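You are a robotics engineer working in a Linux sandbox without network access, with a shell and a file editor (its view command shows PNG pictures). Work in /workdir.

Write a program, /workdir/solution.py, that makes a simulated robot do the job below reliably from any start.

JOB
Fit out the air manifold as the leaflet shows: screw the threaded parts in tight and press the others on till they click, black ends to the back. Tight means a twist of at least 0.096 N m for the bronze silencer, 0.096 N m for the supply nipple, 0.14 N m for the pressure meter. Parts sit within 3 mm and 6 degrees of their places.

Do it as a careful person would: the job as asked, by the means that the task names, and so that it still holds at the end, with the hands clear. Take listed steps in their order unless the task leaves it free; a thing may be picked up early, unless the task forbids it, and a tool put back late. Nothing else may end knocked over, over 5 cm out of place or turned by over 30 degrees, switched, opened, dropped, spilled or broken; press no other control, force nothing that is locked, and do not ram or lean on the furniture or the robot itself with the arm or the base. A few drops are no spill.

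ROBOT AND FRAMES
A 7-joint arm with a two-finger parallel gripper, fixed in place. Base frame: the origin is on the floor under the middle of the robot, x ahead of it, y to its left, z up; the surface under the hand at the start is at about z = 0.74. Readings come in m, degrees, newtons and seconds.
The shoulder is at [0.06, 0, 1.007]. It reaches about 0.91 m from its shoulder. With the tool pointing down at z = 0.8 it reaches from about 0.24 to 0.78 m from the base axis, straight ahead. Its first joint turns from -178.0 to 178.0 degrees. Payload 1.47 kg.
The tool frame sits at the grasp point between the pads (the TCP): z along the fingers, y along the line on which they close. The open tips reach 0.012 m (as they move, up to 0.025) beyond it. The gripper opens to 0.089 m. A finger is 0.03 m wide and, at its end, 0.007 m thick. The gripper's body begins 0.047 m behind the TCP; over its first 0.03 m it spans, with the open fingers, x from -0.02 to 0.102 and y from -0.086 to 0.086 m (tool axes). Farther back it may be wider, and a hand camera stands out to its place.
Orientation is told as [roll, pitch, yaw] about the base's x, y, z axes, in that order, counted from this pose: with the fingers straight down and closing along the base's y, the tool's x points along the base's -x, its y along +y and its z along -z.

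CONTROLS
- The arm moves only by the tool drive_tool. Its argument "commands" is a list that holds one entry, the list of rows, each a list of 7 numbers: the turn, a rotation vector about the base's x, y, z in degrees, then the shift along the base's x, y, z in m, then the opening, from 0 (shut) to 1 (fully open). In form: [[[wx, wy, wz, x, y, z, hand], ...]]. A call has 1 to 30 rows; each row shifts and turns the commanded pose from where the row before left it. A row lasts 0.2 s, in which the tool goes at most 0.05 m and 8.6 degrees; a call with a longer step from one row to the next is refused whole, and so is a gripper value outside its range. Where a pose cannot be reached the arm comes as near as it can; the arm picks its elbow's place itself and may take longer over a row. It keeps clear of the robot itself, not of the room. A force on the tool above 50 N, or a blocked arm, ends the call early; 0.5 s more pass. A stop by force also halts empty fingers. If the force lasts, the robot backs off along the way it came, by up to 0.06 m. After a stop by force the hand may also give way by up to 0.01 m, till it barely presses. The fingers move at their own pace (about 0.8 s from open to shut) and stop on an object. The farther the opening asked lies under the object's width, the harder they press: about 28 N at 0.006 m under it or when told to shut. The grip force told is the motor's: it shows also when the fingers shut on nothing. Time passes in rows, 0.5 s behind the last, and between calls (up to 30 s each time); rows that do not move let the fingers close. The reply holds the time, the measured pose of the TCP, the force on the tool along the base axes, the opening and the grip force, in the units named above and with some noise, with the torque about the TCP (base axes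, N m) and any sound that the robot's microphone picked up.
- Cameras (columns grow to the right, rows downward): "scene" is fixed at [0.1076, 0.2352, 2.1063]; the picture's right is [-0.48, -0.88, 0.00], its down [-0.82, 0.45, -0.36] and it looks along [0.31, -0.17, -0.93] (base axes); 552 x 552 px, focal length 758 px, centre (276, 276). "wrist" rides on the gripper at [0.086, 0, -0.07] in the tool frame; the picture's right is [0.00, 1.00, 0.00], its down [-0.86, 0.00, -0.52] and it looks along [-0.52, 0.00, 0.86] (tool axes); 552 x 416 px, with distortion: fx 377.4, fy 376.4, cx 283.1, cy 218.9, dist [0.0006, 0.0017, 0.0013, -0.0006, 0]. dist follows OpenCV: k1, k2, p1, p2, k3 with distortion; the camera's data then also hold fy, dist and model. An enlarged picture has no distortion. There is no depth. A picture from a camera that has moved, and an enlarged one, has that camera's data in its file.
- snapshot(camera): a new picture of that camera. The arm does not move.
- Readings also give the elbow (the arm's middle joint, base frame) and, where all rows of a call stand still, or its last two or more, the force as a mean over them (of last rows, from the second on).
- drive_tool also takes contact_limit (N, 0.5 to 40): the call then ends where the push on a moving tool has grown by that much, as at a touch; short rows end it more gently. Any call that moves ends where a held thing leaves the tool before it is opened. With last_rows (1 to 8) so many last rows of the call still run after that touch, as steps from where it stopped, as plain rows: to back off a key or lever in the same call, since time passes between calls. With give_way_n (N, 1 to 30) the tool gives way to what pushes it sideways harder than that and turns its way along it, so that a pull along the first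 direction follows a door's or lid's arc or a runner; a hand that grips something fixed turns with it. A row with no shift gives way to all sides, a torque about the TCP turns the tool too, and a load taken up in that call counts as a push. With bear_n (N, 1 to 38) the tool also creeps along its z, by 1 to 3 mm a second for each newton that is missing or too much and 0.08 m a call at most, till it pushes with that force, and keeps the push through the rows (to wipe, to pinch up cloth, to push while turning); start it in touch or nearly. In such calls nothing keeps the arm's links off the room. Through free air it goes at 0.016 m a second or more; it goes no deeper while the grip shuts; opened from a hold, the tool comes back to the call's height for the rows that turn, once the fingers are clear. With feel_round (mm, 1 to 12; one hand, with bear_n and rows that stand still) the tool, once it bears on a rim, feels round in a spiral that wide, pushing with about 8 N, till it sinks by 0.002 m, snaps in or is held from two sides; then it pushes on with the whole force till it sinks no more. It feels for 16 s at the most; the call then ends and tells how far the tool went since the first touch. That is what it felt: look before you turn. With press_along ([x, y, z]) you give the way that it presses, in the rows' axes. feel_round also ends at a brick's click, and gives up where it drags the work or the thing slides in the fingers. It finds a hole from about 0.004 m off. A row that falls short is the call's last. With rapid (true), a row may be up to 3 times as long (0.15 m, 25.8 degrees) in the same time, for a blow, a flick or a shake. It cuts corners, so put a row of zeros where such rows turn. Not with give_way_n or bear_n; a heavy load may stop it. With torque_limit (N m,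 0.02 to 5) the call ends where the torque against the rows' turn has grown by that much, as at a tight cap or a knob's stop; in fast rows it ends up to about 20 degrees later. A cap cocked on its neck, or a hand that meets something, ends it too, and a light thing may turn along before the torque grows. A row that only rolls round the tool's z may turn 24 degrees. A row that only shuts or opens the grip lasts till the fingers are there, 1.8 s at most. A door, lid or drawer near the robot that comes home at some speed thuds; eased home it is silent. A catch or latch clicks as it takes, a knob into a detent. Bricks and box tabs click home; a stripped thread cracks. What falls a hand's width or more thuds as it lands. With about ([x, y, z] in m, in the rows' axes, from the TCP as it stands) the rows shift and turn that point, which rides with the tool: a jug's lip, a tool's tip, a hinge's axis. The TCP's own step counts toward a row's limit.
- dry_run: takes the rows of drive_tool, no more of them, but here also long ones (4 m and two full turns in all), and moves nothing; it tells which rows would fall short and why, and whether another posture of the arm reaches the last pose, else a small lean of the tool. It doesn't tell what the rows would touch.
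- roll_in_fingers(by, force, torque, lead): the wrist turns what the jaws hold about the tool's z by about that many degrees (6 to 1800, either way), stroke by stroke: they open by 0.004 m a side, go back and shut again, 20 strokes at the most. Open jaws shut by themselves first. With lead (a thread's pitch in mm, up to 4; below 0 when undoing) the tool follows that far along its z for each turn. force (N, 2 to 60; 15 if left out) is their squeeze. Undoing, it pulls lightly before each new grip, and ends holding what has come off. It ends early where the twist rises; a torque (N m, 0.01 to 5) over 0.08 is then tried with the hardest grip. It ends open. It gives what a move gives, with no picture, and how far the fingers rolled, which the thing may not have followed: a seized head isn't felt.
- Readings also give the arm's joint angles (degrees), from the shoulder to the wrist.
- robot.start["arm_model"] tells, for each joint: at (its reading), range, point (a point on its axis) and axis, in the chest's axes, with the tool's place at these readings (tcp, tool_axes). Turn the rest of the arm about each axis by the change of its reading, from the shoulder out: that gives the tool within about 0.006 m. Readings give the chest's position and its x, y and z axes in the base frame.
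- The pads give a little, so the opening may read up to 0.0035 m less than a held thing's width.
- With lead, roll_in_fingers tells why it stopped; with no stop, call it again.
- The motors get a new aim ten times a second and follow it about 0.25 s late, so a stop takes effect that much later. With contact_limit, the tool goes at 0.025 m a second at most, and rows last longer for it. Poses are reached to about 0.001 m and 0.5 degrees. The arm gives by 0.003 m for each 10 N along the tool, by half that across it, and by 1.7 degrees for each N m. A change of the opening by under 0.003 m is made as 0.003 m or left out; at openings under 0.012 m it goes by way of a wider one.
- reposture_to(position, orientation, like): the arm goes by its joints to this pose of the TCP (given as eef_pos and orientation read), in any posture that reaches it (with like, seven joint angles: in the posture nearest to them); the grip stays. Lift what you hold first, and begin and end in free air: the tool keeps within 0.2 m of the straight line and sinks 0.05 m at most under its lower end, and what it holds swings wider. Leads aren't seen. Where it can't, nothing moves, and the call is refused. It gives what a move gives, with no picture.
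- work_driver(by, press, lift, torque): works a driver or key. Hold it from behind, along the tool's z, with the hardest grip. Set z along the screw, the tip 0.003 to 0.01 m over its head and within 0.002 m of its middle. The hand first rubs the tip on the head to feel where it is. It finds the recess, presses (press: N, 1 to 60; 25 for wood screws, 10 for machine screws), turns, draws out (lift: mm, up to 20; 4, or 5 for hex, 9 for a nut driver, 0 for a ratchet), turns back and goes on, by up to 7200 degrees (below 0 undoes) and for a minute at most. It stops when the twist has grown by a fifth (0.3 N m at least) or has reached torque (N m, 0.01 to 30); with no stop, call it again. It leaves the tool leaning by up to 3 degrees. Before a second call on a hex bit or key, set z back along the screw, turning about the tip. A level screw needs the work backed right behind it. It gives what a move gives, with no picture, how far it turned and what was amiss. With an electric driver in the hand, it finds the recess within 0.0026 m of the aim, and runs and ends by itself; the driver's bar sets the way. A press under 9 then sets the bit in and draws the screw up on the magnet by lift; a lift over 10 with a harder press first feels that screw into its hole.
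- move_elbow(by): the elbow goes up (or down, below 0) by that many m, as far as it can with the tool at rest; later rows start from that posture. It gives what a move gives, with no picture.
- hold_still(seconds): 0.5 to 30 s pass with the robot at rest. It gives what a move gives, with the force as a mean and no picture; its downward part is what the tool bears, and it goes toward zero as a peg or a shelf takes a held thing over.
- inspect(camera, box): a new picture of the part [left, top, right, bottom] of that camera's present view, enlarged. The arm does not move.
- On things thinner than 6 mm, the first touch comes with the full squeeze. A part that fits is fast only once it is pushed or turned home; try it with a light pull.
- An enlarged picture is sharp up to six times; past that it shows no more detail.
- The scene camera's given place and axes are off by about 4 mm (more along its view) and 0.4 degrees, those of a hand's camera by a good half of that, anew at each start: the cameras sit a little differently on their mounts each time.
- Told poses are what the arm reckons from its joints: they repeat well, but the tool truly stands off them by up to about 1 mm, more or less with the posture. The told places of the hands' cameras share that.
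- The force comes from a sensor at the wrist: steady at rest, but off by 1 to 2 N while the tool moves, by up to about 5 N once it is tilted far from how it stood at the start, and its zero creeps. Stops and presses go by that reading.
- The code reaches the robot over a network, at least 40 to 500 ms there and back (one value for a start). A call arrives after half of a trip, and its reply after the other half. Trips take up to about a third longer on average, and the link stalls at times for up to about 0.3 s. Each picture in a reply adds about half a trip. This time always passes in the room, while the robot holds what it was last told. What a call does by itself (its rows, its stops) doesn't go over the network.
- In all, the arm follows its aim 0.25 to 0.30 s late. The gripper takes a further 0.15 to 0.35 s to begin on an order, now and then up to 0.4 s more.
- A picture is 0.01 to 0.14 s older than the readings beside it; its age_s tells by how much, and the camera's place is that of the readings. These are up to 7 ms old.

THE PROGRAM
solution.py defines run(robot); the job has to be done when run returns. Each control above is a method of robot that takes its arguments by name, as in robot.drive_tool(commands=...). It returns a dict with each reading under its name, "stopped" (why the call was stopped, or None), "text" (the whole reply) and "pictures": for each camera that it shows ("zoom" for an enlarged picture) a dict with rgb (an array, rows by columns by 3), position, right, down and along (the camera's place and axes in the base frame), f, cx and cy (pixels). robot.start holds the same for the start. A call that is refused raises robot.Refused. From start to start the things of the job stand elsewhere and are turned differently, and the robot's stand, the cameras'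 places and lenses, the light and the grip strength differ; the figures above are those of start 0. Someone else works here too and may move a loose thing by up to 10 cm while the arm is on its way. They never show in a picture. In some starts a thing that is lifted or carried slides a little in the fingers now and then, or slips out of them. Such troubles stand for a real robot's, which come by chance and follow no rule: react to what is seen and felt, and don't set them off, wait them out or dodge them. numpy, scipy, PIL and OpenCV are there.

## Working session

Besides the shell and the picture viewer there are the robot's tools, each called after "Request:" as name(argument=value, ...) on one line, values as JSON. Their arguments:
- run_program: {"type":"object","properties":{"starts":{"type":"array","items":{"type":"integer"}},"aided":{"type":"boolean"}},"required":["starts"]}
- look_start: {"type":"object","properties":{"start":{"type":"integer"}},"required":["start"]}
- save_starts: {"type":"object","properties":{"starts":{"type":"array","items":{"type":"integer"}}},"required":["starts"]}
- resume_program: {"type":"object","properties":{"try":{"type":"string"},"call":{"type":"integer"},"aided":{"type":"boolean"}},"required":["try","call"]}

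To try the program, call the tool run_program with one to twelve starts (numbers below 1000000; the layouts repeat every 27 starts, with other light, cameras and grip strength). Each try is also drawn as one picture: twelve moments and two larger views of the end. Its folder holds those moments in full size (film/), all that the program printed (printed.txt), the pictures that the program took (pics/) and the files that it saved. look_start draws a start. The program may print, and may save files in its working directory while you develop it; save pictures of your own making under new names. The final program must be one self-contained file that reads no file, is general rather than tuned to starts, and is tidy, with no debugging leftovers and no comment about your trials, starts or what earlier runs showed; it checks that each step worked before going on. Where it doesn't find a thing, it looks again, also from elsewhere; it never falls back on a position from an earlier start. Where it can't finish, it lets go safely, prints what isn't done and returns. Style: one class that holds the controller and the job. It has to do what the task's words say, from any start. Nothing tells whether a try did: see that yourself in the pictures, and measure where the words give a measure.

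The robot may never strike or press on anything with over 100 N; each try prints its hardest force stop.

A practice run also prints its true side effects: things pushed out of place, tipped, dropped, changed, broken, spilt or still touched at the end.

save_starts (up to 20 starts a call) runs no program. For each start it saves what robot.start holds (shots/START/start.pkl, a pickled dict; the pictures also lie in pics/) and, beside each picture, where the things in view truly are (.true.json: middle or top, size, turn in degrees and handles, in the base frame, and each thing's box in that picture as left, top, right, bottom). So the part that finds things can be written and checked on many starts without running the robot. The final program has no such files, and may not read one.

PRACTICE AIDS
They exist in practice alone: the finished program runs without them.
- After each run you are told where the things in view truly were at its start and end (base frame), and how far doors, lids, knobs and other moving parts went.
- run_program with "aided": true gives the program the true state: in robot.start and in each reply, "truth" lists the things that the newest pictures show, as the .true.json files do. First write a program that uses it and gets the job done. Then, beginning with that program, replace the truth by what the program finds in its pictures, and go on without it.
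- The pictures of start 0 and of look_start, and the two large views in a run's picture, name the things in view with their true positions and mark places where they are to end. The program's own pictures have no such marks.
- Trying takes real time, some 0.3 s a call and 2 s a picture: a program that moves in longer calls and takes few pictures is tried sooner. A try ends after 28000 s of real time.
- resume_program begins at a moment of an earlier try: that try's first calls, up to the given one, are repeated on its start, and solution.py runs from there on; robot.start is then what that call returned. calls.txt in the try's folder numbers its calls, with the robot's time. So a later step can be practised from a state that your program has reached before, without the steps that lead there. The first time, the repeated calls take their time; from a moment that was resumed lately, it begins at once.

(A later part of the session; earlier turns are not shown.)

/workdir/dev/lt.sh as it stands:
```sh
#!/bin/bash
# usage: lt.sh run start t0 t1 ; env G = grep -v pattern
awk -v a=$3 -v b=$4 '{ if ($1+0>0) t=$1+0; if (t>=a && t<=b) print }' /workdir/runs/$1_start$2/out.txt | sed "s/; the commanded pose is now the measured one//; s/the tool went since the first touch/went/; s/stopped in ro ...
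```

```bash
cd /workdir && sed -n 900,1260p tmp/built.py
```

```text
def free_spots(level, bench, obstacles, near):
    """Places on the bench within easy reach and with room all round, the handiest first."""
    grid = np.array([[x, y, level] for x in np.arange(0.36, 0.66, 0.04) for y in np.arange(-0.52, 0.53, 0.04)])
    grid = grid[[0.42 < np.hypot(x, y) < 0.66 and inside(bench, (x, y)) > 0.14 for x, y, _ in grid]]
    frames = pose(grid)
    room = clearance(placed(frames, rod(2, 0, 60)), obstacles, 0.11)
    inward = pose(grid - 0.13 * unit(grid * [1, 1, 0]))
    costs = (30 * (0.11 - room) + 8 * (0.08 - clearance(placed(inward, rod(2, 0, 60)), obstacles, 0.08))
             + np.linalg.norm(grid - near, axis=1) + 3 * np.abs(np.hypot(grid[:, 0], grid[:, 1]) - 0.52))
    chosen = []
    for k in np.argsort(costs):
        if not chosen or room[k] > 0.045 and np.linalg.norm(grid[chosen] - grid[k], axis=1).min() > 0.07:
            chosen.append(k)
    return frames[chosen[:6]]


# ---------------------------------------------------------------- the job

SURVEY = [(0.45, -0.36), (0.7, -0.36), (0.68, 0), (0.45, 0), (0.45, 0.36), (0.7, 0.36)]
SEARCH = np.array([(x, y) for x in (0.34, 0.56, 0.78) for y in np.arange(-0.6, 0.61, 0.2)])
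THREAD_PITCH, THREAD_TURNS = 1.5, 3
HARDEST_PUSH = 38
ARM_YIELD = 0.7 * MM
MOVES_PER_STEP = 16


class ManifoldJob:
    """Drives the robot through the leaflet's steps. A RuntimeError is a setback, after which the step is taken up anew."""

    def __init__(self, robot):
        self.robot, self.arm, self.lens = robot, arm_from(robot.start), robot.start['pictures']['wrist']
        self.setbacks, self.trouble, self.clicked = (RuntimeError, robot.Refused), None, False
        self.note(robot.start)
        self.aim, self.opening, self.held = self.tool, FULL_OPENING, None
        self.gains, self.mount, self.level = np.ones(3), np.eye(4), 0.74
        self.fixtures, self.loose, self.fitted, self.lost, self.failed = NOTHING, [], [], [], []
        self.manifold = self.holder = self.bench = None
        self.last_seen = self.tool[:3, 3]

    # ------------------------------------------------------------ moving

    def note(self, reply):
        axes = Rotation.from_euler('xyz', reply['orientation'], degrees=True).as_matrix() @ FINGERS_DOWN
        self.reply, self.tool = reply, pose(reply['eef_pos'], axes)
        self.posture, self.width = np.radians(reply['joint angles']), reply['grip_width']
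        self.clicked |= any(line.startswith('heard') and 'snap' in line for line in reply['text'].splitlines())

    def drive(self, *goals, stride=0.025, **options):
        """Moves straight from goal to goal. Returns whether the move was stopped."""
        rows, start, hand = [], self.aim, self.opening / FULL_OPENING
        for goal in goals:
            shift, twist = goal[:3, 3] - start[:3, 3], turn_between(start, goal)
            count = int(max(np.linalg.norm(shift) / stride, np.linalg.norm(twist) / 6)) + 1
            rows += [[*twist / count, *shift / count, hand]] * count + [[0] * 6 + [hand]]
            start = goal
        for first in range(0, len(rows), 30):
            self.note(self.robot.drive_tool(commands=[np.array(rows[first:first + 30]).tolist()], **options))
            if self.reply['stopped']:
                way = unit(goal[:3, 3] - self.aim[:3, 3])
                on_line = pose(way * (way @ (self.tool[:3, 3] - goal[:3, 3]))) @ goal
                self.aim = on_line if 'contact_limit' in options else self.tool
                break
        else:
            self.aim = goal
        self.check_hold()
        return bool(self.reply['stopped'])

    def rise(self, height=HOVER):
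        self.drive(raised(self.aim, height), stride=0.012)

    def lower(self, height, force=3):
        """Feels its way down till the TCP is at that height. Returns whether it touched."""
        return self.drive(raised(self.aim, height - self.aim[2, 3]), stride=0.002, contact_limit=force)

    def bear_down(self, force):
        """Pushes down with that force, feeling round for the way in."""
        still = [[0] * 6 + [float(self.opening / FULL_OPENING)]] * 3
        self.note(self.robot.drive_tool(commands=[still], bear_n=force, feel_round=3, press_along=[0, 0, -1]))
        self.relax()

    def relax(self):
        """Makes the tool's present pose the commanded one, as a stop does by itself."""
        self.aim = self.tool
        if not self.reply['stopped']:
            self.reposture(self.posture, self.tool)

    def push(self, line):
        """Pushes along a line, harder by stages, till a click is heard. The arm yields askew, so each stage corrects its aim."""
        zero = np.array(self.reply['contact_force'])
        for _ in range(9):
            felt = zero - self.reply['contact_force']
            wanted = line * min(HARDEST_PUSH, felt @ line + 9)
            stopped = self.drive(pose((wanted - felt) * ARM_YIELD) @ self.aim, stride=0.002)
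            if stopped or self.clicked:
                break

    def set_fingers(self, opening):
        self.opening = min(opening, FULL_OPENING)
        self.note(self.robot.drive_tool(commands=[[[0] * 6 + [float(self.opening / FULL_OPENING)]]]))

    def settle(self, goal):
        """Comes to rest at a pose. The joints stick a little, so it comes from one side each time and corrects its aim."""
        run_up, aim = pose(3 * MM * unit(np.cross(Z, goal[:3, 3])) + 5 * MM * Z), goal
        for _ in range(2):
            self.drive(run_up @ aim, aim)
            miss = ((goal - self.tool) @ [0, 0, 0.03, 1])[:3]
            if np.hypot(*miss[:2]) < 0.25 * MM:
                break
            aim = goal @ inverse(self.tool) @ aim

    def obstacles(self, apart=None, margin=1.5 * MM):
        return joined([self.fixtures] + [solids_of(part) for part in self.fitted if part is not apart]
                      + [solids_of(part, margin) for part in self.loose if part is not apart])

    def room(self, postures):
        """How far the arm, the hand and its load stay from all that is known, and from whatever may lie on the bench."""
        hand = [PALM, finger_solids(self.width)]
        if self.held:
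            hand.append(placed(inverse(self.held.hand), self.held.kind.shape.solids))
        world = joined([self.obstacles(), box(250, 2000, -2000, 2000, 0, self.level / MM + 30)])
        return np.minimum(clearance(placed(forward(self.arm, postures)[0], joined(hand)), world, 0.03),
                          clearance(link_solids(self.arm, postures), world, 0.03))

    def route(self, posture):
        """Postures that lead to the given one with room to spare, over the lowest arch that does."""
        ends = np.array([self.posture, posture])
        tools, room = forward(self.arm, ends)[0], self.room(ends)
        arches = [(first, last) for first in (0, 0.04, 0.09, 0.16, 0.27) for last in (0, 0.04, 0.09, 0.16, 0.27)]
        for inward, widening in ((0.3, 0.3), (0.3, 0.04), (1.2, 0.04)):
            for lifts in np.array(sorted(arches, key=sum)):
                tops = raised(tools, lifts)
                tops[:, :2, 3] *= 1 - inward * lifts[:, None]
                corners = [ends[0], *follow(self.arm, tops, ends)[0][lifts > 0], ends[1]]
                path = np.concatenate([np.linspace(a, b, int(np.abs(a - b).max() / 0.06) + 6) for a, b in zip(corners, corners[1:])])
                distances = np.linalg.norm(forward(self.arm, path)[0][:, None, :3, 3] - tools[:, :3, 3], axis=2)
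                if np.all(self.room(path) > np.minimum(0.025, (room + widening * distances).min(axis=1)) - 2 * MM):
                    return corners
        raise RuntimeError('no free way for the arm')

    def reposture(self, posture, goal):
        """One leg of a route: by the joints, or else with the tool along the same curve."""
        orientation = Rotation.from_matrix(goal[:3, :3] @ FINGERS_DOWN).as_euler('xyz', degrees=True)
        try:
            self.note(self.robot.reposture_to(position=goal[:3, 3].tolist(), orientation=orientation.tolist(),
                                              like=np.degrees(posture).tolist()))
            self.aim = self.tool if self.reply['stopped'] else goal
        except self.robot.Refused:
            curve = np.linspace(self.posture, posture, int(np.abs(posture - self.posture).max() / 0.25) + 2)
            self.drive(*forward(self.arm, curve)[0][1:-1], goal)
        self.check_hold()
        if self.reply['stopped'] or np.linalg.norm((self.tool - goal)[:3, 3]) > 0.02:
            raise RuntimeError('the arm was stopped on its way')

    def travel(self, posture, goal):
        """Goes to a pose, in that posture."""
        corners = self.route(posture)
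        stops = np.concatenate([np.linspace(a, b, int(np.abs(a - b)[:6].max() / 1.2) + 2)[1:] for a, b in zip(corners, corners[1:])])
        for stop, tool in zip(stops, [*forward(self.arm, stops)[0][:-1], goal]):
            self.reposture(stop, tool)
        self.note(self.robot.hold_still(seconds=0.5))
        self.check_hold()

    def check_hold(self):
        """Notices a slip. A part that the fingers have caught again is gripped anew; else they make sure to be empty."""
        if self.held and (self.width < max(self.opening + 3 * MM, 5 * MM) or 'left the tool' in str(self.reply['stopped'])):
            held, self.last_seen = self.held, self.tool[:3, 3]
            self.set_fingers(self.opening)
            if self.width > max(self.opening + 1.5 * MM, 5 * MM):
                self.set_fingers(max(self.width - 12 * MM, 0))
            if self.width < max(self.opening + 3 * MM, 5 * MM):
                self.held = None
                self.set_fingers(held.width + 8 * MM)
            held.width = self.width
            raise RuntimeError(f'the {held.kind.name} slipped {"in" if self.held else "out of"} the fingers')

    # ------------------------------------------------------------ looking

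    def face(self, target, distance, tilts=(15, 30), away=None, above=0):
        """Points the wrist camera at a target, if possible from another side than `away`.

        The target shows `above` degrees over the picture's middle, where the fingers don't hide it."""
        tilt, side, roll = np.array(np.meshgrid(tilts, np.arange(0, 360, 45), np.arange(0, 360, 45))).reshape(3, -1)
        aspects = pose(target) @ turn(Z, side) @ turn(Y, tilt) @ turn(Z, roll)
        for stretch in (1, 1.4):
            sights = aspects @ pose(stretch * distance * Z, FINGERS_DOWN)
            goals = sights @ turn(X, -above) @ inverse(pose(CAMERA_PLACE, CAMERA_AXES))
            postures, costs = reach(self.arm, goals, self.posture, 2)
            costs += 0.2 * np.abs(postures - self.posture).sum(axis=1) + 0.01 * tilt
            if away is not None:
                costs += 0.1 * (40 - angle(sights[:, :3, 2], away)).clip(0)
            costs += 5 * (first_hits(sights[:, :3, 3], np.tile(target + 0.012 * Z, (len(sights), 1)), self.fixtures).max(axis=1) > 0)
            costs[self.room(postures) < 0.02] = np.inf
            best = costs.argmin()
            if np.isfinite(costs[best]):
                self.travel(postures[best], goals[best])
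                return sights[best, :3, 2]
        raise RuntimeError('no place to look from')

    def fingers(self):
        return placed(self.tool, finger_solids(self.width + 5 * MM * bool(self.held)), 2.5 * MM)

    def snapshot(self):
        return self.robot.snapshot(camera='wrist')['pictures']['wrist'], self.fingers()

    def views(self, shots):
        return [view_of(picture, self.gains, self.mount, hand) for picture, hand in shots]

    def close_up(self, point, radius):
        """An enlarged view of the room round a point."""
        local = carry(inverse(self.tool @ pose(CAMERA_PLACE, CAMERA_AXES) @ self.mount), point)
        centre = self.lens['f'] * local[:2] / local[2] + [self.lens['cx'], self.lens['cy']]
        half, size = self.lens['f'] * radius / local[2], np.array(self.lens['rgb'].shape[1::-1])
        corners = np.append((centre - half).clip(0, size - 70), (centre + half).clip(70, size))
        picture = self.robot.inspect(camera='wrist', box=corners.astype(int).tolist())['pictures']['zoom']
        return view_of(picture, self.gains, self.mount, self.fingers())

    def shots_of(self, places, distance):
        shots = []
        for x, y in places:
            try:
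                self.face(np.array([x, y, self.level]), distance, (0, 15, 30), above=6)
                shots.append(self.snapshot())
            except RuntimeError:
                continue
        return shots

    def survey(self):
        """Finds the leaflet, the manifold and the holder, corrects the camera's told place, and lists the parts."""
        scene = self.robot.start['pictures']['scene']
        scene = view_of(scene, mat_gains([scene]))
        leaflet = find_fixture(LEAFLET, [scene], raised(LEAFLET_LEAN, self.level), 'white', 0.09, LEAFLET.middle, 0.12)
        self.fixtures = joined([placed(leaflet.frame @ inverse(LEAFLET_LEAN), LEAFLET_SOLIDS, 0.03),
                                box(250, 2000, -2000, 2000, 0, self.level / MM + 60)])
        shots = []
        for places in (SURVEY, SEARCH):
            shots += self.shots_of(places, 0.42)
            self.gains = mat_gains([picture for picture, _ in shots])
            views = self.views(shots)
            manifold = find_fixture(MANIFOLD, views, pose((self.level + 0.036) * Z), 'green', 4 * MM, np.array([-19, 21, 0]) * MM, 0.01)
            holder = find_fixture(HOLDER, views, pose((self.level + 0.018) * Z), 'white', 35 * MM, np.zeros(3), 0.06)
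            if manifold and holder and min(manifold.share, holder.share) > 0.55:
                break
        else:
            raise RuntimeError('the manifold and the holder were not both found')
        close = []
        for fixture in (manifold, holder):
            sight = None
            for _ in range(2):
                sight = self.face(fixture.frame[:3, 3], 0.27, away=sight)
                close.append(self.snapshot())
        manifold = fit(MANIFOLD, manifold.frame, self.views(shots + close), (3, 3, 3, 0.2, 0.2, 1), (3, 2, 1.2, 0.8, 0.8), calibrate=True)
        self.mount, self.manifold, self.level = manifold.mount, manifold.frame, manifold.frame[2, 3] - 0.036
        views = self.views(shots + close)
        holder = fit(HOLDER, holder.frame, views, (5, 5, 9, 0.2, 0.2, 1), (6, 3, 2, 1.2, 0.8))
        leaflet = fit(LEAFLET, leaflet.frame, views + [scene], (9, 9, 3, 0.3, 0.3, 3), (15, 9, 6, 4))
        self.holder, self.bench = holder.frame, bench_outline(views + [scene], self.level)
        self.fixtures = joined([placed(self.manifold, MANIFOLD_SOLIDS), placed(self.holder, HOLDER_SOLIDS),
                                placed(leaflet.frame @ inverse(LEAFLET_LEAN), LEAFLET_SOLIDS, 6 * MM)])
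        found = find_parts(KINDS.values(), views[:len(shots)], self.level, self.bench, self.fixtures)
        self.loose = [Record(kind=match.kind, frame=match.frame, floor=match.floor, known=False)
                      for match in distinct(found, self.missing())]
        self.last_seen = self.holder[:3, 3]

    def missing(self):
        """The names of the parts that are still to be looked for."""
        names = [name for name, _, _ in STEPS]
        for name in [part.kind.name for part in self.fitted + self.loose + [self.held] * bool(self.held)] + self.lost:
            names.remove(name)
        return names

    def scan(self, place, nooks=()):
        """Looks round a place: strikes off the parts that are gone, and lists the missing ones that bear a closer look."""
        for view in self.views(self.shots_of([place[:2]], 0.3)):
            for part in self.loose:
                match = fit(part.kind.shape, part.frame, [view], (1, 1, 1, 1, 1, 3), (2, 1.5), others=self.obstacles(part, 0))
                if match.share < 0.65 * part.kind.least_share and match.gain < -0.1 * part.kind.shape.size:
                    self.forget(part)
            for find, *where in ((find_parts, [view], self.level, self.bench), (find_on_top, view, self.holder, HOLDER_TOP),
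                                 *[(find_on_top, view, self.manifold, face) for face in (MANIFOLD_TOP, *nooks)]):
                kinds = [kind for kind in KINDS.values() if kind.name in self.missing()]
                found = [match for match in find(kinds, *where, self.obstacles()) if self.has_room(match)]
                for match in distinct(found, 2 * self.missing()):
                    if match.kind.name in self.missing():
                        self.loose.insert(0, Record(kind=match.kind, frame=match.frame, floor=match.floor, known=False))
                        self.study(self.loose[0])

    def search(self):
        """Looks for missing parts where one was last seen, then all over the bench, then once more and also in the nooks."""
        places = np.concatenate([SEARCH, [self.last_seen[:2], self.holder[:2, 3]], carry(self.manifold, [0.09 * Y, -0.09 * Y])[:, :2]])
        places = places[np.argsort(np.linalg.norm(places - self.last_seen[:2], axis=1))]
        for shift, nooks in (((0, 0), ()), ((0.05, -0.1), MANIFOLD_NOOKS)):
            for place in places + shift:
                if self.missing():
                    self.scan(place, nooks)
        self.lost += self.missing()

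    def has_room(self, part):
        """Whether a part can be where it seems to be; only an upright one may reach into a fixture."""
        others = [solids_of(other) for other in self.fitted + self.loose if other is not part]
        return clearance(solids_of(part), joined(others + [NOTHING if part.frame[2, 2] > 0.97 else self.fixtures]))[0] > -5.5 * MM

    def forget(self, part):
        self.loose, self.last_seen = [other for other in self.loose if other is not part], part.frame[:3, 3]

    def study(self, part):
        """Finds a part's pose anew in close views from two sides. A part that isn't there is struck off the list."""
        kind, shape, others = part.kind, part.kind.shape, self.obstacles(part, 0)
        middle, sight, views, frames = carry(part.frame, shape.middle), None, [], [part.frame]
        for _ in range(2):
            sight = self.face(middle, 0.21, (15, 30, 45), sight, above=9)
            views.append(self.close_up(middle, 0.6 * shape.size + 0.02))
            pixel = project(views[-1], carry(part.frame, kind.anchor))
            frames += [match.frame for match in match_part(kind, views[-1], pixel, part.floor, others)]
        resting = [fit(shape, frame, views, (3, 3, 0.7, 1, 1, 5), others=others) for frame in frames]
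        leaning = [fit(shape, match.frame, views, (5, 5, 5, 15, 15, 10), (4, 3, 2, 1.2, 0.8), others=others) for match in resting]
        resting, leaning = (max(matches, key=lambda match: match.gain) for matches in (resting, leaning))
        best = leaning if leaning.share > resting.share + 0.08 else resting
        part.frame = best.frame
        least = kind.least_share if part.floor < self.level + MM else max(kind.least_share, LEAST_SHARE)
        part.known = best.share > least and best.length > 1.5 * shape.size and self.has_room(part)
        if not part.known:
            self.forget(part)
        return part.known

    def locate(self, kind):
        """A loose part of that kind whose pose is known."""
        for _ in range(4):
            self.search()
            part = next((part for part in self.loose if part.kind is kind), None)
            if not part:
                raise LookupError(f'no {kind.name} was found')
            if part.known or self.study(part):
                return part
        raise RuntimeError(f'the {kind.name} is not seen clearly')

    # ------------------------------------------------------------ planning

    def sites(self, kind, purpose, obstacles, near):
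        """Where a part can be stood up or laid down; places at which that has just failed are left out."""
        if purpose == 'stand' and kind.stem:
            sites = np.array([site_on(self.holder, x, y) for x, y in (WIDE_HOLES if kind.torque else NARROW_HOLES)])
        else:
            sites = free_spots(self.level, self.bench, obstacles, near)
        fresh = [all(np.linalg.norm((site - move.placing.site)[:3, 3]) > 0.02 for move in self.failed if move.carried) for site in sites]
        return sites[fresh] if any(fresh) else sites

    def best_placing(self, kind, purpose, hand, width, near, sites, obstacles):
        """Where to put down a part that is held so, with an eye on the grasp that has to follow."""
        options = placings(self.arm, near, kind, purpose, hand, width, sites, self.level, obstacles)[:10]
        for option in options if purpose != 'fit' else []:
            onward = grasps(self.arm, option.posture, KINDS[kind.name], option.frame, 'stand' if purpose == 'lay' else 'fit',
                            option.site[2, 3], self.level, obstacles)
            option.cost += onward[0].cost if onward else 20
            if onward and purpose == 'stand':
                return option
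        return min(options, key=lambda option: option.cost, default=None)

    def next_move(self, kind, seat, lays):
        """The next move of a step: with its own part, unless another one has to be got out of the way first."""
        first = not self.failed and self.hemmed_in() or self.locate(kind)
```

```bash
cd /workdir && sed -n 1260,1610p tmp/built.py
```

```text
        first = not self.failed and self.hemmed_in() or self.locate(kind)
        gaps = [clearance(solids_of(first), solids_of(part), 0.05)[0] for part in self.loose]
        for part in [self.loose[k] for k in np.argsort(gaps) if gaps[k] < 0.05]:
            move = (part.known or self.study(part)) and self.plan(part, seat if part.kind is kind else None, lays)
            if move:
                return move
        self.forget(first)
        self.loose.append(Record(**{**vars(first), 'known': False}))
        raise RuntimeError(f'no way to take the {first.kind.name}')

    def plan(self, part, seat, lays):
        """The next move for a part: fitting it if it stands, else standing it up, else laying it where that can be done."""
        obstacles = self.obstacles(part)
        charges = dict(stand=4, lay=6 + 4 * lays) if seat is None else dict(fit=0, stand=4, lay=6 + 4 * lays)
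        rough = roughly(part.kind, part.frame)
        move = (self.best_move(part, part.kind, charges, seat, obstacles)
                or self.best_move(part, rough, dict(lay=0), seat, obstacles)
                or self.best_move(part, rough, dict(lay=0), seat, placed(np.eye(4), obstacles, -3 * MM)))
        return move

    def best_move(self, part, kind, charges, seat, obstacles):
        """The best grasp and placing for any of the purposes, each of which has its charge."""
        best = None
        for purpose, charge in charges.items():
            options = grasps(self.arm, self.posture, kind, part.frame, purpose, part.floor, self.level, obstacles)
            if not options:
                continue
            for grasp in options:
                grasp.cost += 3 * sum(np.abs(grasp.tool - move.grasp.tool).max() < 0.25 for move in self.failed)
            sites = seat[None] if purpose == 'fit' else self.sites(kind, purpose, obstacles, part.frame[:3, 3])
            tried = 0
            for grasp in sorted(options, key=lambda grasp: grasp.cost)[:25]:
                if tried == (3 if purpose == 'fit' else 1) or best and charge + grasp.cost > best.cost:
                    break
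                placing = self.best_placing(kind, purpose, grasp.hand, grasp.width, grasp.posture, sites, obstacles)
                if placing:
                    tried, cost = tried + 1, charge + grasp.cost + placing.cost
                    if not best or cost < best.cost:
                        best = Record(part=part, purpose=purpose, grasp=grasp, placing=placing, cost=cost, carried=False)
        return best

    def hemmed_in(self):
        """A part that can be taken now, but no longer once the manifold is fitted out."""
        finished = joined(placed(site_on(self.manifold, x, y), KINDS[name].shape.solids) for name, x, y in STEPS)
        for part in self.loose:
            now, later = self.obstacles(part), joined([self.fixtures, finished])
            if clearance(solids_of(part), finished, 0.15)[0] < 0.15 and (
                    not self.can_take(part, placed(np.eye(4), later, MM)) and self.can_take(part, now)):
                if part.known or self.study(part):
                    return part
        return None

    def can_take(self, part, obstacles):
        return any(grasps(self.arm, self.posture, part.kind, part.frame, purpose, part.floor, self.level, obstacles)
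                   for purpose in ('stand', 'lay'))

    # ------------------------------------------------------------ taking up and putting down

    def pick(self, move):
        """Takes a part, after a last look from just above, and lifts it. Returns whether it came free."""
        part, grasp = move.part, move.grasp
        kind, shape, others = part.kind, part.kind.shape, self.obstacles(part, 0)
        part.known = False
        self.set_fingers(grasp.opening)
        self.travel(grasp.posture, raised(grasp.tool, HOVER))
        view = self.close_up(carry(part.frame, shape.middle), 0.6 * shape.size + 0.015)
        match = max((fit(shape, pose(shift) @ part.frame, [view], (2, 2, 0.4, 0.5, 0.5, 4), others=others)
                     for shift in 4 * MM * np.array([0 * X, X, -X, Y, -Y])), key=lambda match: match.gain)
        if match.share < kind.least_share - 0.03:
            raise RuntimeError(f'the {kind.name} is not where it was')
        goal = match.frame @ grasp.hand
        if kind.round and abs(part.frame[2, 2]) > 0.97:
            goal[:3, :3] = grasp.tool[:3, :3]
        part.frame = match.frame
        self.drive(raised(goal, 0.032))
        if self.drive(goal, stride=0.005, contact_limit=6) and self.tool[2, 3] > goal[2, 3] + 2.5 * MM:
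            raise RuntimeError('the hand met something on its way down')
        self.set_fingers(grasp.least - 7 * MM)
        if not grasp.least < self.width < grasp.width + 3 * MM:
            self.set_fingers(grasp.opening)
            raise RuntimeError(f'the fingers missed the {kind.name}')
        self.forget(part)
        self.held = Record(kind=kind, hand=inverse(part.frame) @ self.tool, width=self.width)
        move.carried = True
        return not self.drive(raised(self.aim, HOVER), stride=0.004, contact_limit=9)

    def let_go(self):
        """Opens the fingers. Returns the part as it was left."""
        held, self.held = self.held, None
        part = Record(kind=held.kind, frame=self.tool @ inverse(held.hand), floor=self.level, known=False)
        self.set_fingers(self.width + 8 * MM)
        return part

    def put_down(self, purpose, placing):
        """Leaves the held part in a hole of the holder, or on the bench."""
        if purpose == 'stand' and self.held.kind.stem and placing.site[2, 3] > self.level + 0.015:
            frame = self.enter(purpose, placing, (HOLDER, self.holder))
        else:
            frame, goal = placing.frame, placing.frame @ self.held.hand
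            self.travel(placing.posture, raised(goal, 0.025))
            self.lower(goal[2, 3] - 4 * MM)
            if self.tool[2, 3] > goal[2, 3] + 0.013:
                raise RuntimeError('something lies in the way')
        part = self.let_go()
        part.frame, part.floor, part.known = frame, placing.site[2, 3], purpose == 'stand'
        self.loose.insert(0, part)
        self.rise()

    def put_aside(self):
        """Leaves the held part wherever that can be done safely."""
        held, obstacles, near = self.held, self.obstacles(), self.tool[:3, 3]
        bench = self.sites(held.kind, 'lay', obstacles, near)
        for purpose, sites in (('stand', self.sites(held.kind, 'stand', obstacles, near)), ('lay', bench),
                               ('stand', raised(bench, held.kind.stem))):
            placing = (top_in_hand(held.kind, purpose, held.hand[None, :3, :3])[1][0]
                       and self.best_placing(held.kind, purpose, held.hand, held.width, self.posture, sites, obstacles))
            if placing:
                try:
                    return self.put_down(purpose, placing)
                except RuntimeError:
                    self.back_off()
                    if not self.held:
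                        raise
        self.drive(pose(bench[0, :3, 3] + 0.12 * Z, self.aim[:3, :3]), contact_limit=8)
        self.lower(self.level)
        self.loose.insert(0, self.let_go())
        self.rise()

    def back_off(self):
        """Lifts the hand clear of the work."""
        self.rise(np.clip(self.level + 0.12 - self.tool[2, 3], 0, 0.05))

    # ------------------------------------------------------------ finding a hole

    def see_held(self, view, tool):
        """Finds how the part sits in the fingers. One view tells that only across the line of sight."""
        held, shape = self.held, self.held.kind.shape
        frame = tool @ inverse(held.hand)
        axes = axes_along(carry(frame, shape.middle) - view.frame[:3, 3], tool[:3, 1])
        match = fit(shape, frame, [view], (1.5, 1.5, 0.3, 1.5, 3, 1.5), axes=axes)
        for way, slides, margin in ((axes[:, 0], (0, -5, 5, -10, 10), 0.08), (-Z, (10, 15, 20, 25), 0.2)):
            slid = max((fit(shape, pose(slide * MM * way) @ frame, [view], (3, 1.5, 0.7, 2, 12, 2), (4, 3, 2, 1.2, 0.8), axes=axes)
                        for slide in slides), key=lambda match: match.gain)
            if slid.share > match.share + margin:
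                match = slid
        held.hand = inverse(match.frame) @ tool
        return match.frame

    def see_site(self, view, site, fixture, part):
        """Corrects a place on a fixture by what a close view shows round the part."""
        others = joined([solids_of(other, MM) for other in self.fitted + self.loose + [part]])
        local = fit(*fixture, [view], (1.5, 1.5, 0.7, 0.1, 0.1, 0.3), (2, 1.2, 0.8), others=others)
        moved = local.frame @ inverse(fixture[1]) @ site
        return moved

    def aligned(self, site):
        """The tool's pose that seats the held part at a site; a round part keeps the way it is turned."""
        if self.held.kind.round:
            site = pose(site[:3, 3], axes_along(site[:3, 2], (self.tool @ inverse(self.held.hand))[:3, 1]))
        return site @ self.held.hand

    def touch_beside(self, goal, view, tool):
        """Sets the part down beside its hole, which tells how far from the camera it sits in the fingers."""
        held, kind = self.held, self.held.kind
        shifts = 0.01 * turn(Z, np.arange(0, 360, 45))[:, :3, :3] @ unit(goal[:3, 1] * [1, 1, 0])
        spots = pose(shifts + kind.lead * Z) @ goal
        solids = joined([PALM, finger_solids(self.width), placed(inverse(held.hand), kind.shape.solids, -2 * MM)])
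        others = joined([solids_of(part) for part in self.fitted + self.loose] + [NOTHING])
        spot = spots[np.argmax(clearance(placed(spots, solids), others, 5 * MM) + 0.2 * np.abs(shifts @ goal[:3, 1]))]
        self.drive(raised(spot, max(self.aim[2, 3] - spot[2, 3], 0.01)))
        touched = self.lower(spot[2, 3] - 7 * MM)
        error = (self.tool @ inverse(held.hand))[2, 3] - (spot @ inverse(held.hand))[2, 3]
        self.rise(6 * MM)
        if not touched or error > 8 * MM:
            raise RuntimeError(f'the {kind.name} does not touch down where it should')
        frame = tool @ inverse(held.hand)
        sight = unit(carry(frame, kind.shape.middle) - view.frame[:3, 3])
        frame = pose(-error * np.append(sight[:2] * sight[2] / (sight[2] ** 2 + 0.08), 1)) @ frame
        if abs(error) > MM:
            frame = fit(kind.shape, frame, [view], (1.5, 1.5, 0.1, 2, 2, 2), (2, 1.2, 0.8)).frame
        held.hand = inverse(frame) @ tool

    def enter(self, purpose, placing, fixture):
        """Brings the held part into the hole at a site. Returns the pose that the part has once it is seated."""
        held, kind, obstacles = self.held, self.held.kind, self.obstacles()
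        for attempt in range(4):
            if attempt:
                placing = self.best_placing(kind, purpose, held.hand, held.width, self.posture, placing.site[None], obstacles)
                if not placing:
                    break
            self.travel(placing.posture, raised(placing.frame @ held.hand, kind.lead + 0.02))
            tool, frame = self.tool, self.tool @ inverse(held.hand)
            view = self.close_up((carry(frame, kind.shape.middle) + placing.site[:3, 3]) / 2, 0.035 + 0.4 * kind.shape.size)
            site = self.see_site(view, placing.site, fixture, Record(kind=kind, frame=self.see_held(view, tool)))
            self.touch_beside(self.aligned(site), view, tool)
            goal = self.aligned(site)
            early = tips_below(goal, self.width, site[2, 3])
            room = hand_room(raised(goal, early + 4 * MM), self.width + 4 * MM, None, self.level, obstacles)[0]
            if room > 0 and early < kind.lead + (-2 * MM if purpose == 'fit' else 1.5 * MM):
                self.settle(raised(goal, kind.lead + 4 * MM))
                entered = goal[2, 3] + kind.lead - np.clip(kind.lead - early, 1.8 * MM, 2.6 * MM)
                self.lower(goal[2, 3] + max(early - 4 * MM, -0.5 * MM), 4)
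                if self.tool[2, 3] > entered:
                    self.bear_down(7 if purpose == 'fit' else 3)
                if self.tool[2, 3] < entered:
                    return goal @ inverse(held.hand)
            self.rise(0.02)
        raise RuntimeError(f'the {kind.name} does not find its hole')

    # ------------------------------------------------------------ fitting

    def proud(self, part):
        """How far a part stands above its seat, as seen from where the hand is; None if it is not there."""
        kind, shape = part.kind, part.kind.shape
        view = self.close_up(carry(part.frame, shape.middle), 0.03 + 0.4 * shape.size)
        starts = [raised(part.frame @ turn(Z, yaw), height * MM) for height in (0, 4, 8) for yaw in ((0, 20, 40) if kind.torque else (0,))]
        match = max((fit(shape, frame, [view], (0.3, 0.3, 4, 0.5, 0.5, 15 if kind.round else 0.5), others=self.obstacles(part, 0))
                     for frame in starts), key=lambda match: match.gain)
        return (match.frame - part.frame)[2, 3] if match.share > 0.35 else None

    def screw_home(self, part, hand):
        """Turns a part, with the hand upright on its axis, till it takes twice the twist asked for.

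        A twist that comes before the thread's end is only believed if it comes again after the hand is set anew."""
        rolled = 0
        for _ in range(5):
            upright = pose(carry(part.frame, hand[2, 3] * Z), axes_along(-part.frame[:3, 2], self.tool[:3, 1]))
            lowest = THREAD_TURNS * THREAD_PITCH * MM + tips_below(upright, self.width, part.frame[2, 3])
            upright = raised(upright, max(self.tool[2, 3] - upright[2, 3], lowest))
            self.drive(upright)
            self.note(self.robot.roll_in_fingers(by=1500, lead=THREAD_PITCH, torque=2 * part.kind.torque))
            tight, further = 'twist' in str(self.reply['stopped']), abs(self.reply['fingers rolled'])
            rolled += further
            self.relax()
            if tight and (rolled > 360 * THREAD_TURNS - 60 or further < 20):
                break
        self.rise()
        height = self.proud(part)
        return tight and (rolled > 700 if height is None else height < 2.5 * MM)

    def press_home(self, part):
        """Presses a part home with the shut fingertips, unless it has clicked already."""
        kind = part.kind
        self.rise()
        height = self.proud(part)
        hands = pose(kind.crown + tip_reach(0) * Z) @ turn(Z, [90, -90]) @ pose(axes=FINGERS_DOWN)
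        for _ in range(2):
            if self.clicked or height is None:
                break
            options = [(placing, hand) for hand in hands for placing in placings(
                self.arm, self.posture, kind, 'fit', hand, 0, part.frame[None], self.level, self.obstacles(part))[:1]]
            if not options:
                break
            placing, hand = min(options, key=lambda option: option[0].cost)
            goal = placing.frame @ hand
            self.travel(placing.posture, raised(goal, HOVER))
            self.set_fingers(0)
            self.settle(raised(goal, kind.lead + 4 * MM))
            if self.lower(goal[2, 3] - 3 * MM, 4):
                self.push(-unit(part.frame[:3, :3] @ (kind.crown * [1.6, 1.6, 1])))
            self.drive(raised(goal, HOVER), stride=0.012)
            height = self.proud(part)
        return self.clicked and (height is None or height < 3 * MM)

    def make_fast(self, frame):
        """Lets go of the part in its seat, and screws or presses it home."""
        hand, part = self.held.hand, self.let_go()
        part.frame, part.floor = frame, frame[2, 3]
        self.loose.insert(0, part)
        if not (self.screw_home(part, hand) if part.kind.torque else self.press_home(part)):
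            raise RuntimeError(f'the {part.kind.name} did not go home')
        self.forget(part)
        self.fitted.append(part)

    def leave_stuck(self, seat):
        """Lets go of a part that withstands a pull. If it is in that seat, it has taken hold there after all."""
        if np.linalg.norm((self.tool @ inverse(self.held.hand) - seat)[:3, 3]) > 8 * MM:
            raise RuntimeError(f'the {self.let_go().kind.name} does not come free')
        self.clicked = True
        self.make_fast(self.aligned(seat) @ inverse(self.held.hand))

    def install(self, placing):
        """Puts the held part into its place on the manifold and makes it fast."""
        self.clicked = False
        frame = self.enter('fit', placing, (MANIFOLD, self.manifold))
        if not self.held.kind.torque and not self.clicked:
            self.bear_down(32)
        self.make_fast(frame)

    # ------------------------------------------------------------ the steps

    def do_step(self, name, x, y):
        """Brings a part of that kind to its seat, in as many moves as it takes. Returns whether that was done."""
        kind, seat, lays, self.failed = KINDS[name], site_on(self.manifold, x, y), 0, []
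        for _ in range(MOVES_PER_STEP):
            move = None
            try:
                if self.trouble is not None:
                    self.empty_hand()
                    self.scan(self.trouble)
                    self.trouble = None
                self.search()
                move = self.next_move(kind, seat, lays)
                if not self.pick(move):
                    self.leave_stuck(seat)
                    return True
                if move.purpose == 'fit':
                    self.install(move.placing)
                    return True
                lays += move.purpose == 'lay'
                self.put_down(move.purpose, move.placing)
            except self.setbacks as setback:
                print(f'{name}: {setback}; trying again')
                self.trouble = self.tool[:3, 3]
                self.failed += [move] * bool(move)
            except LookupError as loss:
                print(loss)
                break
        return False

    def empty_hand(self):
        self.back_off()
        if self.held:
            self.put_aside()

    def withdraw(self):
        """Ends with the hand empty, open and well above the work."""
        for _ in range(3):
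            try:
                self.empty_hand()
                self.face(self.manifold[:3, 3], 0.36, above=10)
                self.set_fingers(FULL_OPENING)
                return
            except self.setbacks as setback:
                print(f'withdrawing: {setback}')

    def run(self):
        undone = STEPS
        try:
            self.survey()
        except self.setbacks as setback:
            print(f'giving up: {setback}')
        else:
            undone = [step for step in undone if not self.do_step(*step)]
            self.withdraw()
        print('not fitted: ' + ', '.join(name for name, _, _ in undone) if undone else 'all parts are fitted')


def run(robot):
    ManifoldJob(robot).run()
```

```bash
cd /workdir && W=200 dev/lt.sh 024 47 700 1900 | head -230
```

```text
 762.4 >> ['fingers rolled: 1115.0','strokes: 8','TIGHT'] F [0.1,0.1,-0.3] w 0.03 z 0.81
 762.4 rolled 1115.0 [0.83,1.33,-3.1]
 764.4 proud 1.0 [0.37,0.03,0.14]
 764.4 ===== nipple 0 -141 cpu 32.61
 774.6 study nipple shares 0.66 0.66 tilt 90.41 at [569.97,-362.51,750.67] low -0.09
 774.6 plan nipple stand w 22.0 theta 31.41 lean 59.0 costs 4.74 2.42 early 6.57
 781.7 hover share 0.7 shift [-0.29,-0.19,-0.05] [0.02,-0.02,0.09]
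 786.2 down [0.31,-0.48,0.02] False [0.7,0.0,-0.4]
 788.0 grip 22.1 [1.2,0.0,-0.1]
 801.6 held shares [0.86,0.82,0.41] shift [-0.97,-1.47,-1.36] turn [-0.49,1.29,0.15]
 801.6 site share 1.0 [0.2,-0.14,0.08]
 807.4 beside True -0.17
 814.1 entry False [0.1,-0.16,7.29] early 9.46 [0.8,0.8,1.9]
 831.3 >> ['went: [-0.0005,0.0018,0.0002]'] F [0.9,0.2,-0.4] w 0.02 z 0.79
 832.4 felt [-0.2,1.14,7.39] [1.0,0.3,-0.2]
 832.4 AGAIN 5.55 9.46
 836.6 held shares [0.84,0.82,0.44] shift [0.03,0.18,-0.36] turn [-0.02,1.17,-0.15]
 836.6 site share 1.0 [0.17,-0.05,0.14]
 842.1 beside True 0.15
 848.8 entry False [-0.41,0.36,7.95] early 9.93 [0.6,0.7,2.5]
 854.5 >> ['went: [-0.0028,0.0,0.0011]','SANK'] F [-0.3,0.2,1.3] w 0.02 z 0.79
 854.5 felt [-3.21,0.36,9.05] [-0.3,0.2,1.3]
 854.5 AGAIN 5.6 9.93
 858.7 held shares [0.87,0.85,0.47] shift [0.26,0.05,0.02] turn [0.05,1.02,0.08]
 858.7 site share 1.0 [0.2,0.01,0.11]
 864.3 beside True 0.1
 871.1 entry True [0.27,-0.67,7.86] early 9.99 [0.2,0.4,0.2]
 888.6 >> ['went: [-0.002,0.0013,0.0001]'] F [1.5,-1.1,3.1] w 0.02 z 0.79
 889.8 felt [-1.63,0.53,8.06] [2.0,-0.4,0.5]
 889.8 AGAIN 5.58 9.99
 893.9 held shares [0.82,0.82,0.44] shift [0.44,0.01,-0.32] turn [0.1,2.44,0.07]
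 893.9 site share 1.0 [-0.02,0.01,-0.09]
 899.5 beside True 0.19
 900.9 AGAIN 5.37 10.52
nipple: the nipple does not find its hole
 904.3 aside stand [0.69,-0.34,0.76]
 907.3 held shares [0.84,0.84,0.48] shift [-0.34,-0.27,-0.51] turn [-0.12,0.5,0.26]
 907.3 site share 1.0 [0.08,-0.07,0.02]
 912.6 beside True 0.66
 913.9 AGAIN 5.48 10.73
 918.1 held shares [0.83,0.82,0.43] shift [-0.23,0.21,-0.39] turn [0.21,0.56,-0.05]
 918.1 site share 1.0 [0.1,0.0,0.09]
 923.4 beside True 0.16
 924.7 AGAIN 5.55 11.11
 928.9 held shares [0.83,0.84,0.39] shift [-0.18,0.09,-0.19] turn [-0.05,0.1,-0.09]
 928.9 site share 1.0 [0.14,0.0,0.16]
 934.6 beside True 0.46
 935.9 AGAIN 5.62 10.93
 940.1 held shares [0.82,0.82,0.42] shift [-0.01,-0.28,-0.01] turn [-0.04,0.12,-0.01]
 940.1 site share 1.0 [-0.06,-0.15,-0.03]
 945.7 beside True 0.06
 947.1 AGAIN 5.43 10.94
 950.5 aside lay [0.44,-0.44,0.74]
 950.5 REFUSED [-33.0,36.6,-1.5,92.9,55.7,35.8,88.1] [-60.86,23.3,-1.02,119.41,81.96,44.93,-129.96] [0.43,-0.44,0.84] [0.33,51.1,-178.14] True
 953.5 >> ['stopped in row 7: the held thing left the tool'] F [0.5,0.0,0.1] w 0.01 z 0.85
nipple: the nipple slipped out of the fingers
 962.9 new nipple [677.38,-381.68,768.88] 1.62
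 972.7 study nipple shares 0.75 0.75 tilt 90.17 at [681.62,-393.61,768.83] low -0.04
 972.7 missing []
 972.7 plan nipple lay w 22.0 theta 102.17 lean 12.0 costs 0.38 5.29 early 0.0
 978.8 hover share 0.6 shift [-0.1,0.3,0.04] [0.04,0.01,-0.24]
 983.3 down [-0.33,-0.43,0.2] False [0.8,0.0,0.4]
 984.8 grip 22.1 [1.0,-0.1,0.8]
 997.8 bench True [-0.15,-0.24,0.03] [0.5,-0.2,0.4]
 1009.3 study nipple shares 0.61 0.61 tilt 90.6 at [440.31,-441.51,750.86] low 0.1
 1009.3 plan nipple stand w 22.0 theta 26.6 lean 64.0 costs 4.81 3.69 early 6.34
 1024.0 hover share 0.5 shift [0.45,-0.31,-0.02] [-0.01,0.05,-0.26]
 1028.5 down [0.35,-0.29,-0.25] False [0.9,0.2,0.3]
 1030.1 grip 22.1 [1.4,0.3,0.5]
 1042.2 held shares [0.85,0.85,0.42] shift [-0.89,-0.58,-0.58] turn [-0.12,-1.02,0.31]
 1042.2 site share 1.0 [-0.01,0.38,0.2]
 1047.7 beside True 0.75
 1054.8 entry False [0.2,-0.38,4.58] early 6.5 [0.7,0.1,2.6]
 1058.1 plan nipple fit w 22.0 theta 0.05 lean 0.12 costs 3.09 0.32 early 0.0
 1066.4 hover share 0.55 shift [-0.49,0.06,-0.02] [0.03,0.06,0.63]
 1070.9 down [-0.45,-0.11,-0.07] False [1.0,0.2,0.0]
 1072.6 grip 19.1 [3.0,0.1,0.3]
 1080.9 held shares [0.8,0.76,0.52] shift [-0.29,-0.18,-0.25] turn [-0.54,-0.07,0.51]
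 1080.9 site share 1.0 [0.26,0.19,0.36]
 1086.3 beside True 0.42
 1093.6 entry True [-0.09,-0.49,4.1] early 0.0 [1.2,0.0,0.3]
 1095.1 upright [-0.4,0.1,0.4] [0.15,-0.5,-0.0]
 1166.7 >> ['fingers rolled: 1063.0','strokes: 8','TIGHT'] F [1.0,0.0,0.1] w 0.03 z 0.81
 1166.7 rolled 1063.0 [0.6,1.4,-4.6]
 1168.7 proud 0.82 [-0.09,-0.15,0.55]
 1168.7 ===== cap 34 120 cpu 40.75
 1178.5 study cap shares 1.0 1.0 tilt 0.33 at [795.69,356.8,753.54] low 0.25
 1178.5 plan cap stand w 30.0 theta 35.1 lean 35.0 costs 0.57 0.6 early 0.16
 1184.5 hover share 1.0 shift [-0.04,-0.18,0.09] [-0.18,-0.01,-0.29]
 1189.1 down [-0.04,0.28,0.3] False [1.1,0.0,-0.1]
 1190.8 grip 29.7 [1.0,0.4,0.0]
 1195.9 >> ['stopped: the held thing left the tool'] F [1.3,0.2,-0.3] w 0.02 z 0.85
cap: the cap slipped out of the fingers
 1202.8 new cap [838.87,389.33,741.41] 5.97
 1211.3 study cap shares 1.0 1.0 tilt 0.49 at [838.47,389.04,755.16] low 1.82
 1211.3 missing []
 1211.3 plan cap stand w 30.0 theta 64.28 lean 64.0 costs 1.54 0.74 early 0.25
 1219.2 hover share 1.0 shift [-0.17,0.07,-0.02] [0.02,-0.13,0.73]
 1223.7 down [0.06,-0.91,-0.72] False [1.4,0.9,-0.2]
 1225.4 grip 30.0 [1.5,1.1,0.0]
 1241.2 bench True [0.38,-0.32,1.77] [1.4,0.1,0.2]
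 1245.5 plan cap fit w 30.0 theta 0.0 lean 0.0 costs 0.31 0.22 early 0.0
 1254.6 hover share 0.98 shift [-0.38,-1.5,0.5] [-0.13,-0.01,-0.06]
 1259.1 down [0.08,0.03,0.6] False [0.8,0.7,0.0]
 1261.6 grip 29.7 [0.4,0.2,2.0]
 1272.3 held shares [0.9,0.91,0.29] shift [0.14,-0.36,-0.12] turn [-0.27,1.62,-0.03]
 1272.3 site share 1.0 [-0.31,0.31,0.45]
 1277.7 beside True 0.11
 1284.5 entry True [-0.11,0.15,12.1] early 0.0 [0.4,0.7,0.9]
 1302.0 >> ['went: [-0.0034,0.0001,-0.0002]'] F [0.0,-1.8,7.8] w 0.03 z 0.82
 1303.1 felt [-3.41,0.55,11.9] [0.2,0.2,1.2]
 1303.1 AGAIN 6.0 0.0
 1307.3 held shares [0.92,0.92,0.32] shift [0.32,-0.18,-0.09] turn [0.01,1.73,0.01]
 1307.3 site share 0.98 [0.01,0.33,-0.1]
 1312.7 beside True 0.66
 1317.8 entry True [0.52,0.3,11.92] early 0.0 [0.4,0.6,0.8]
 1335.3 >> ['went: [0.0018,-0.0001,0.0003]'] F [1.9,2.7,4.6] w 0.03 z 0.82
 1336.5 felt [2.22,-0.2,12.22] [0.9,0.4,1.0]
 1336.5 AGAIN 6.0 0.0
 1340.6 held shares [0.88,0.89,0.23] shift [0.03,-0.04,-0.23] turn [0.12,0.56,0.01]
 1340.6 site share 1.0 [0.23,0.25,-0.2]
 1346.0 beside True 0.27
 1352.8 entry True [0.23,0.14,12.2] early 0.0 [0.2,0.4,0.9]
 1370.3 >> ['went: [0.0021,0.0008,0.0002]'] F [1.8,3.0,5.7] w 0.03 z 0.82
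 1371.4 felt [2.43,0.44,12.1] [1.0,0.6,1.2]
 1371.4 AGAIN 6.0 0.0
 1375.6 held shares [0.91,0.92,0.31] shift [-0.02,-0.1,-0.17] turn [0.21,-0.09,-0.03]
 1375.6 site share 1.0 [0.12,0.08,-0.25]
 1381.0 beside True 0.22
 1387.6 entry True [0.06,-0.06,12.1] early 0.0 [0.8,0.6,1.2]
 1405.1 >> ['went: [0.0021,0.0009,0.0002]'] F [1.9,2.8,5.5] w 0.03 z 0.82
 1406.2 felt [1.96,0.14,12.2] [1.3,0.7,1.1]
 1406.2 AGAIN 6.0 0.0
cap: the cap does not find its hole
 1409.3 aside stand [0.48,-0.24,0.74]
 1419.5 bench True [-0.15,0.24,-1.0] [0.8,0.8,0.9]
 1427.1 missing []
 1427.1 plan cap fit w 30.0 theta 0.0 lean 0.0 costs 0.17 0.3 early 0.0
 1434.5 hover share 1.0 shift [-0.36,-0.21,0.6] [-0.03,0.09,0.26]
 1439.7 down [0.12,-0.11,0.1] False [0.5,0.5,0.5]
 1441.5 grip 30.0 [0.5,0.3,0.6]
 1450.5 held shares [0.91,0.91,0.31] shift [0.67,-0.87,0.27] turn [0.04,1.86,-0.07]
 1450.5 site share 1.0 [-0.28,0.05,0.49]
 1456.8 beside True -0.24
 1461.8 entry True [0.06,-0.35,11.99] early 0.0 [0.5,0.5,1.1]
 1479.3 >> ['went: [-0.0027,-0.0007,-0.0001]'] F [1.0,-2.1,7.0] w 0.03 z 0.82
 1480.5 felt [-2.14,-0.25,11.99] [0.5,0.4,0.8]
 1480.5 AGAIN 6.0 0.0
 1484.6 held shares [0.91,0.89,0.3] shift [0.14,-0.05,-0.22] turn [-0.0,1.48,-0.02]
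 1484.6 site share 1.0 [0.01,0.13,0.23]
 1490.1 beside True 0.58
 1496.9 entry True [0.79,-0.29,12.11] early 0.0 [0.2,0.7,0.5]
 1514.4 >> ['went: [0.0005,0.0005,-0.0001]'] F [-4.3,-3.0,8.0] w 0.03 z 0.82
 1515.6 felt [0.89,0.11,11.91] [1.0,1.1,0.7]
 1515.6 AGAIN 6.0 0.0
 1519.7 held shares [0.94,0.93,0.3] shift [0.01,-0.13,-0.2] turn [-0.02,0.46,-0.0]
 1519.7 site share 1.0 [0.23,0.09,-0.19]
 1525.1 beside True 0.54
 1531.9 entry True [0.39,-0.25,11.9] early 0.0 [0.3,0.4,1.0]
 1549.4 >> ['went: [0.0028,0.0012,0.0]'] F [-3.8,-0.2,8.0] w 0.03 z 0.82
 1550.5 felt [3.89,0.95,12.1] [0.7,0.6,0.9]
 1550.5 AGAIN 6.0 0.0
 1554.8 held shares [0.86,0.9,0.34] shift [0.12,0.01,-0.16] turn [0.28,0.17,0.05]
 1554.8 site share 1.0 [0.19,0.11,-0.19]
 1560.2 beside True 0.25
 1566.9 entry True [0.46,0.49,12.11] early 0.0 [-0.2,0.9,0.6]
 1584.4 >> ['went: [0.0017,0.0016,0.0001]'] F [-3.5,-3.3,7.6] w 0.03 z 0.82
 1585.5 felt [3.16,1.99,12.11] [0.5,0.7,0.4]
 1585.5 AGAIN 6.0 0.0
cap: the cap does not find its hole
 1588.6 aside stand [0.48,-0.24,0.74]
 1598.9 bench True [-0.09,-0.91,0.27] [0.3,0.3,0.5]
 1606.5 missing []
 1606.5 plan cap fit w 30.0 theta 0.0 lean 0.0 costs 0.25 0.29 early 0.0
 1613.8 hover share 0.98 shift [-0.39,-1.51,0.5] [0.0,0.12,-0.13]
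 1618.3 down [-0.36,0.01,-0.0] False [0.3,0.9,0.0]
 1619.8 grip 29.7 [0.2,0.7,0.2]
 1628.8 held shares [0.91,0.92,0.22] shift [0.6,-0.45,0.22] turn [0.24,1.39,-0.06]
 1628.8 site share 1.0 [-0.13,0.13,0.3]
 1634.9 beside True -0.08
 1641.7 entry True [0.42,0.06,12.0] early 0.0 [0.2,0.3,0.7]
 1659.2 >> ['went: [-0.0032,-0.0001,-0.0001]'] F [1.2,-1.6,6.4] w 0.03 z 0.82
 1660.4 felt [-2.58,0.56,11.7] [-0.3,-0.1,1.0]
 1660.4 AGAIN 6.0 0.0
 1664.5 held shares [0.93,0.93,0.32] shift [0.12,-0.29,-0.21] turn [-0.03,1.09,-0.02]
 1664.5 site share 1.0 [0.34,0.12,-0.13]
 1669.9 beside True 0.53
 1676.6 entry True [0.4,0.58,12.32] early 0.0 [0.0,0.4,0.4]
 1694.2 >> ['went: [-0.0007,-0.0033,-0.0001]'] F [2.1,3.1,5.9] w 0.03 z 0.82
 1695.4 felt [0.9,-3.02,12.12] [0.1,0.6,-0.3]
 1695.4 AGAIN 6.0 0.0
 1699.5 held shares [0.92,0.94,0.28] shift [0.05,0.01,-0.21] turn [0.05,0.39,0.0]
 1699.5 site share 1.0 [0.25,0.18,-0.19]
 1705.0 beside True 0.39
 1709.9 entry True [0.32,0.0,12.11] early 0.0 [0.3,0.4,0.8]
 1727.5 >> ['went: [0.0023,0.0021,0.0001]'] F [-2.3,-1.1,6.4] w 0.03 z 0.82
 1728.6 felt [3.32,2.3,12.11] [0.0,-0.1,0.7]
 1728.6 AGAIN 6.0 0.0
 1732.7 held shares [0.87,0.92,0.28] shift [0.14,0.04,-0.12] turn [0.31,0.16,-0.04]
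 1732.7 site share 1.0 [0.02,0.27,-0.14]
 1738.1 beside True 0.17
 1744.9 entry True [0.28,0.63,12.0] early 0.0 [0.1,0.3,0.5]
 1762.4 >> ['went: [0.0018,0.0038,0.0002]'] F [0.2,-0.7,7.6] w 0.03 z 0.82
 1763.6 felt [2.08,4.53,12.0] [-0.1,-0.2,0.8]
 1763.6 AGAIN 6.0 0.0
cap: the cap does not find its hole
 1766.6 aside stand [0.48,-0.24,0.74]
 1771.1 >> ['stopped: the held thing left the tool'] F [0.4,0.3,0.0] w 0.02 z 0.83
cap: the cap slipped out of the fingers
 1780.7 new cap [600.32,-118.0,755.82] 6.02
 1788.8 study cap shares 1.0 1.0 tilt 89.94 at [588.29,-115.66,755.63] low -0.52
 1788.8 missing []
 1788.8 plan cap stand w 30.0 theta 64.94 lean 25.0 costs 2.64 1.19 early 0.0
 1804.9 hover share 1.0 shift [-0.2,0.08,-0.13] [0.03,0.06,0.28]
 1809.4 down [-0.19,0.38,-0.27] False [0.5,0.2,0.2]
 1811.2 grip 29.0 [0.8,0.2,0.6]
 1815.8 REFUSED [-30.5,24.9,26.8,105.9,152.2,-28.9,26.8] [-42.26,30.07,12.31,106.37,103.96,28.34,-59.9] [0.66,-0.3,0.88] [-58.75,15.64,104.36] True
 1834.2 bench True [0.32,0.01,-0.69] [0.1,0.3,0.5]
 1837.7 plan cap fit w 30.0 theta 0.0 lean 0.0 costs 0.29 0.29 early 0.0
 1846.4 hover share 1.0 shift [0.2,-1.36,0.04] [-0.04,-0.1,0.2]
 1850.9 down [-0.35,0.54,-0.64] False [0.6,0.1,0.5]
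 1852.6 grip 30.0 [0.7,0.3,0.6]
 1863.5 held shares [0.84,0.85,0.35] shift [0.6,-1.58,0.62] turn [-0.11,0.23,-0.0]
 1863.5 site share 0.85 [0.35,0.12,-0.02]
 1869.0 beside True -0.51
 1876.0 entry True [0.26,0.29,9.59] early 0.0 [-0.1,-0.6,0.4]
 1879.2 >> ['went: [-0.0011,-0.0001,-0.008]','SANK'] F [0.5,-0.3,1.2] w 0.03 z 0.81
 1879.2 felt [-0.84,-0.11,1.39] [0.5,-0.3,1.2]
 1885.4 >> ['went: [0.0001,-0.0002,-0.0042]','heard: snap','SANK'] F [0.2,-0.1,0.3] w 0.03 z 0.8
 1888.8 proud 0.99 [-0.24,0.01,-0.58]
```

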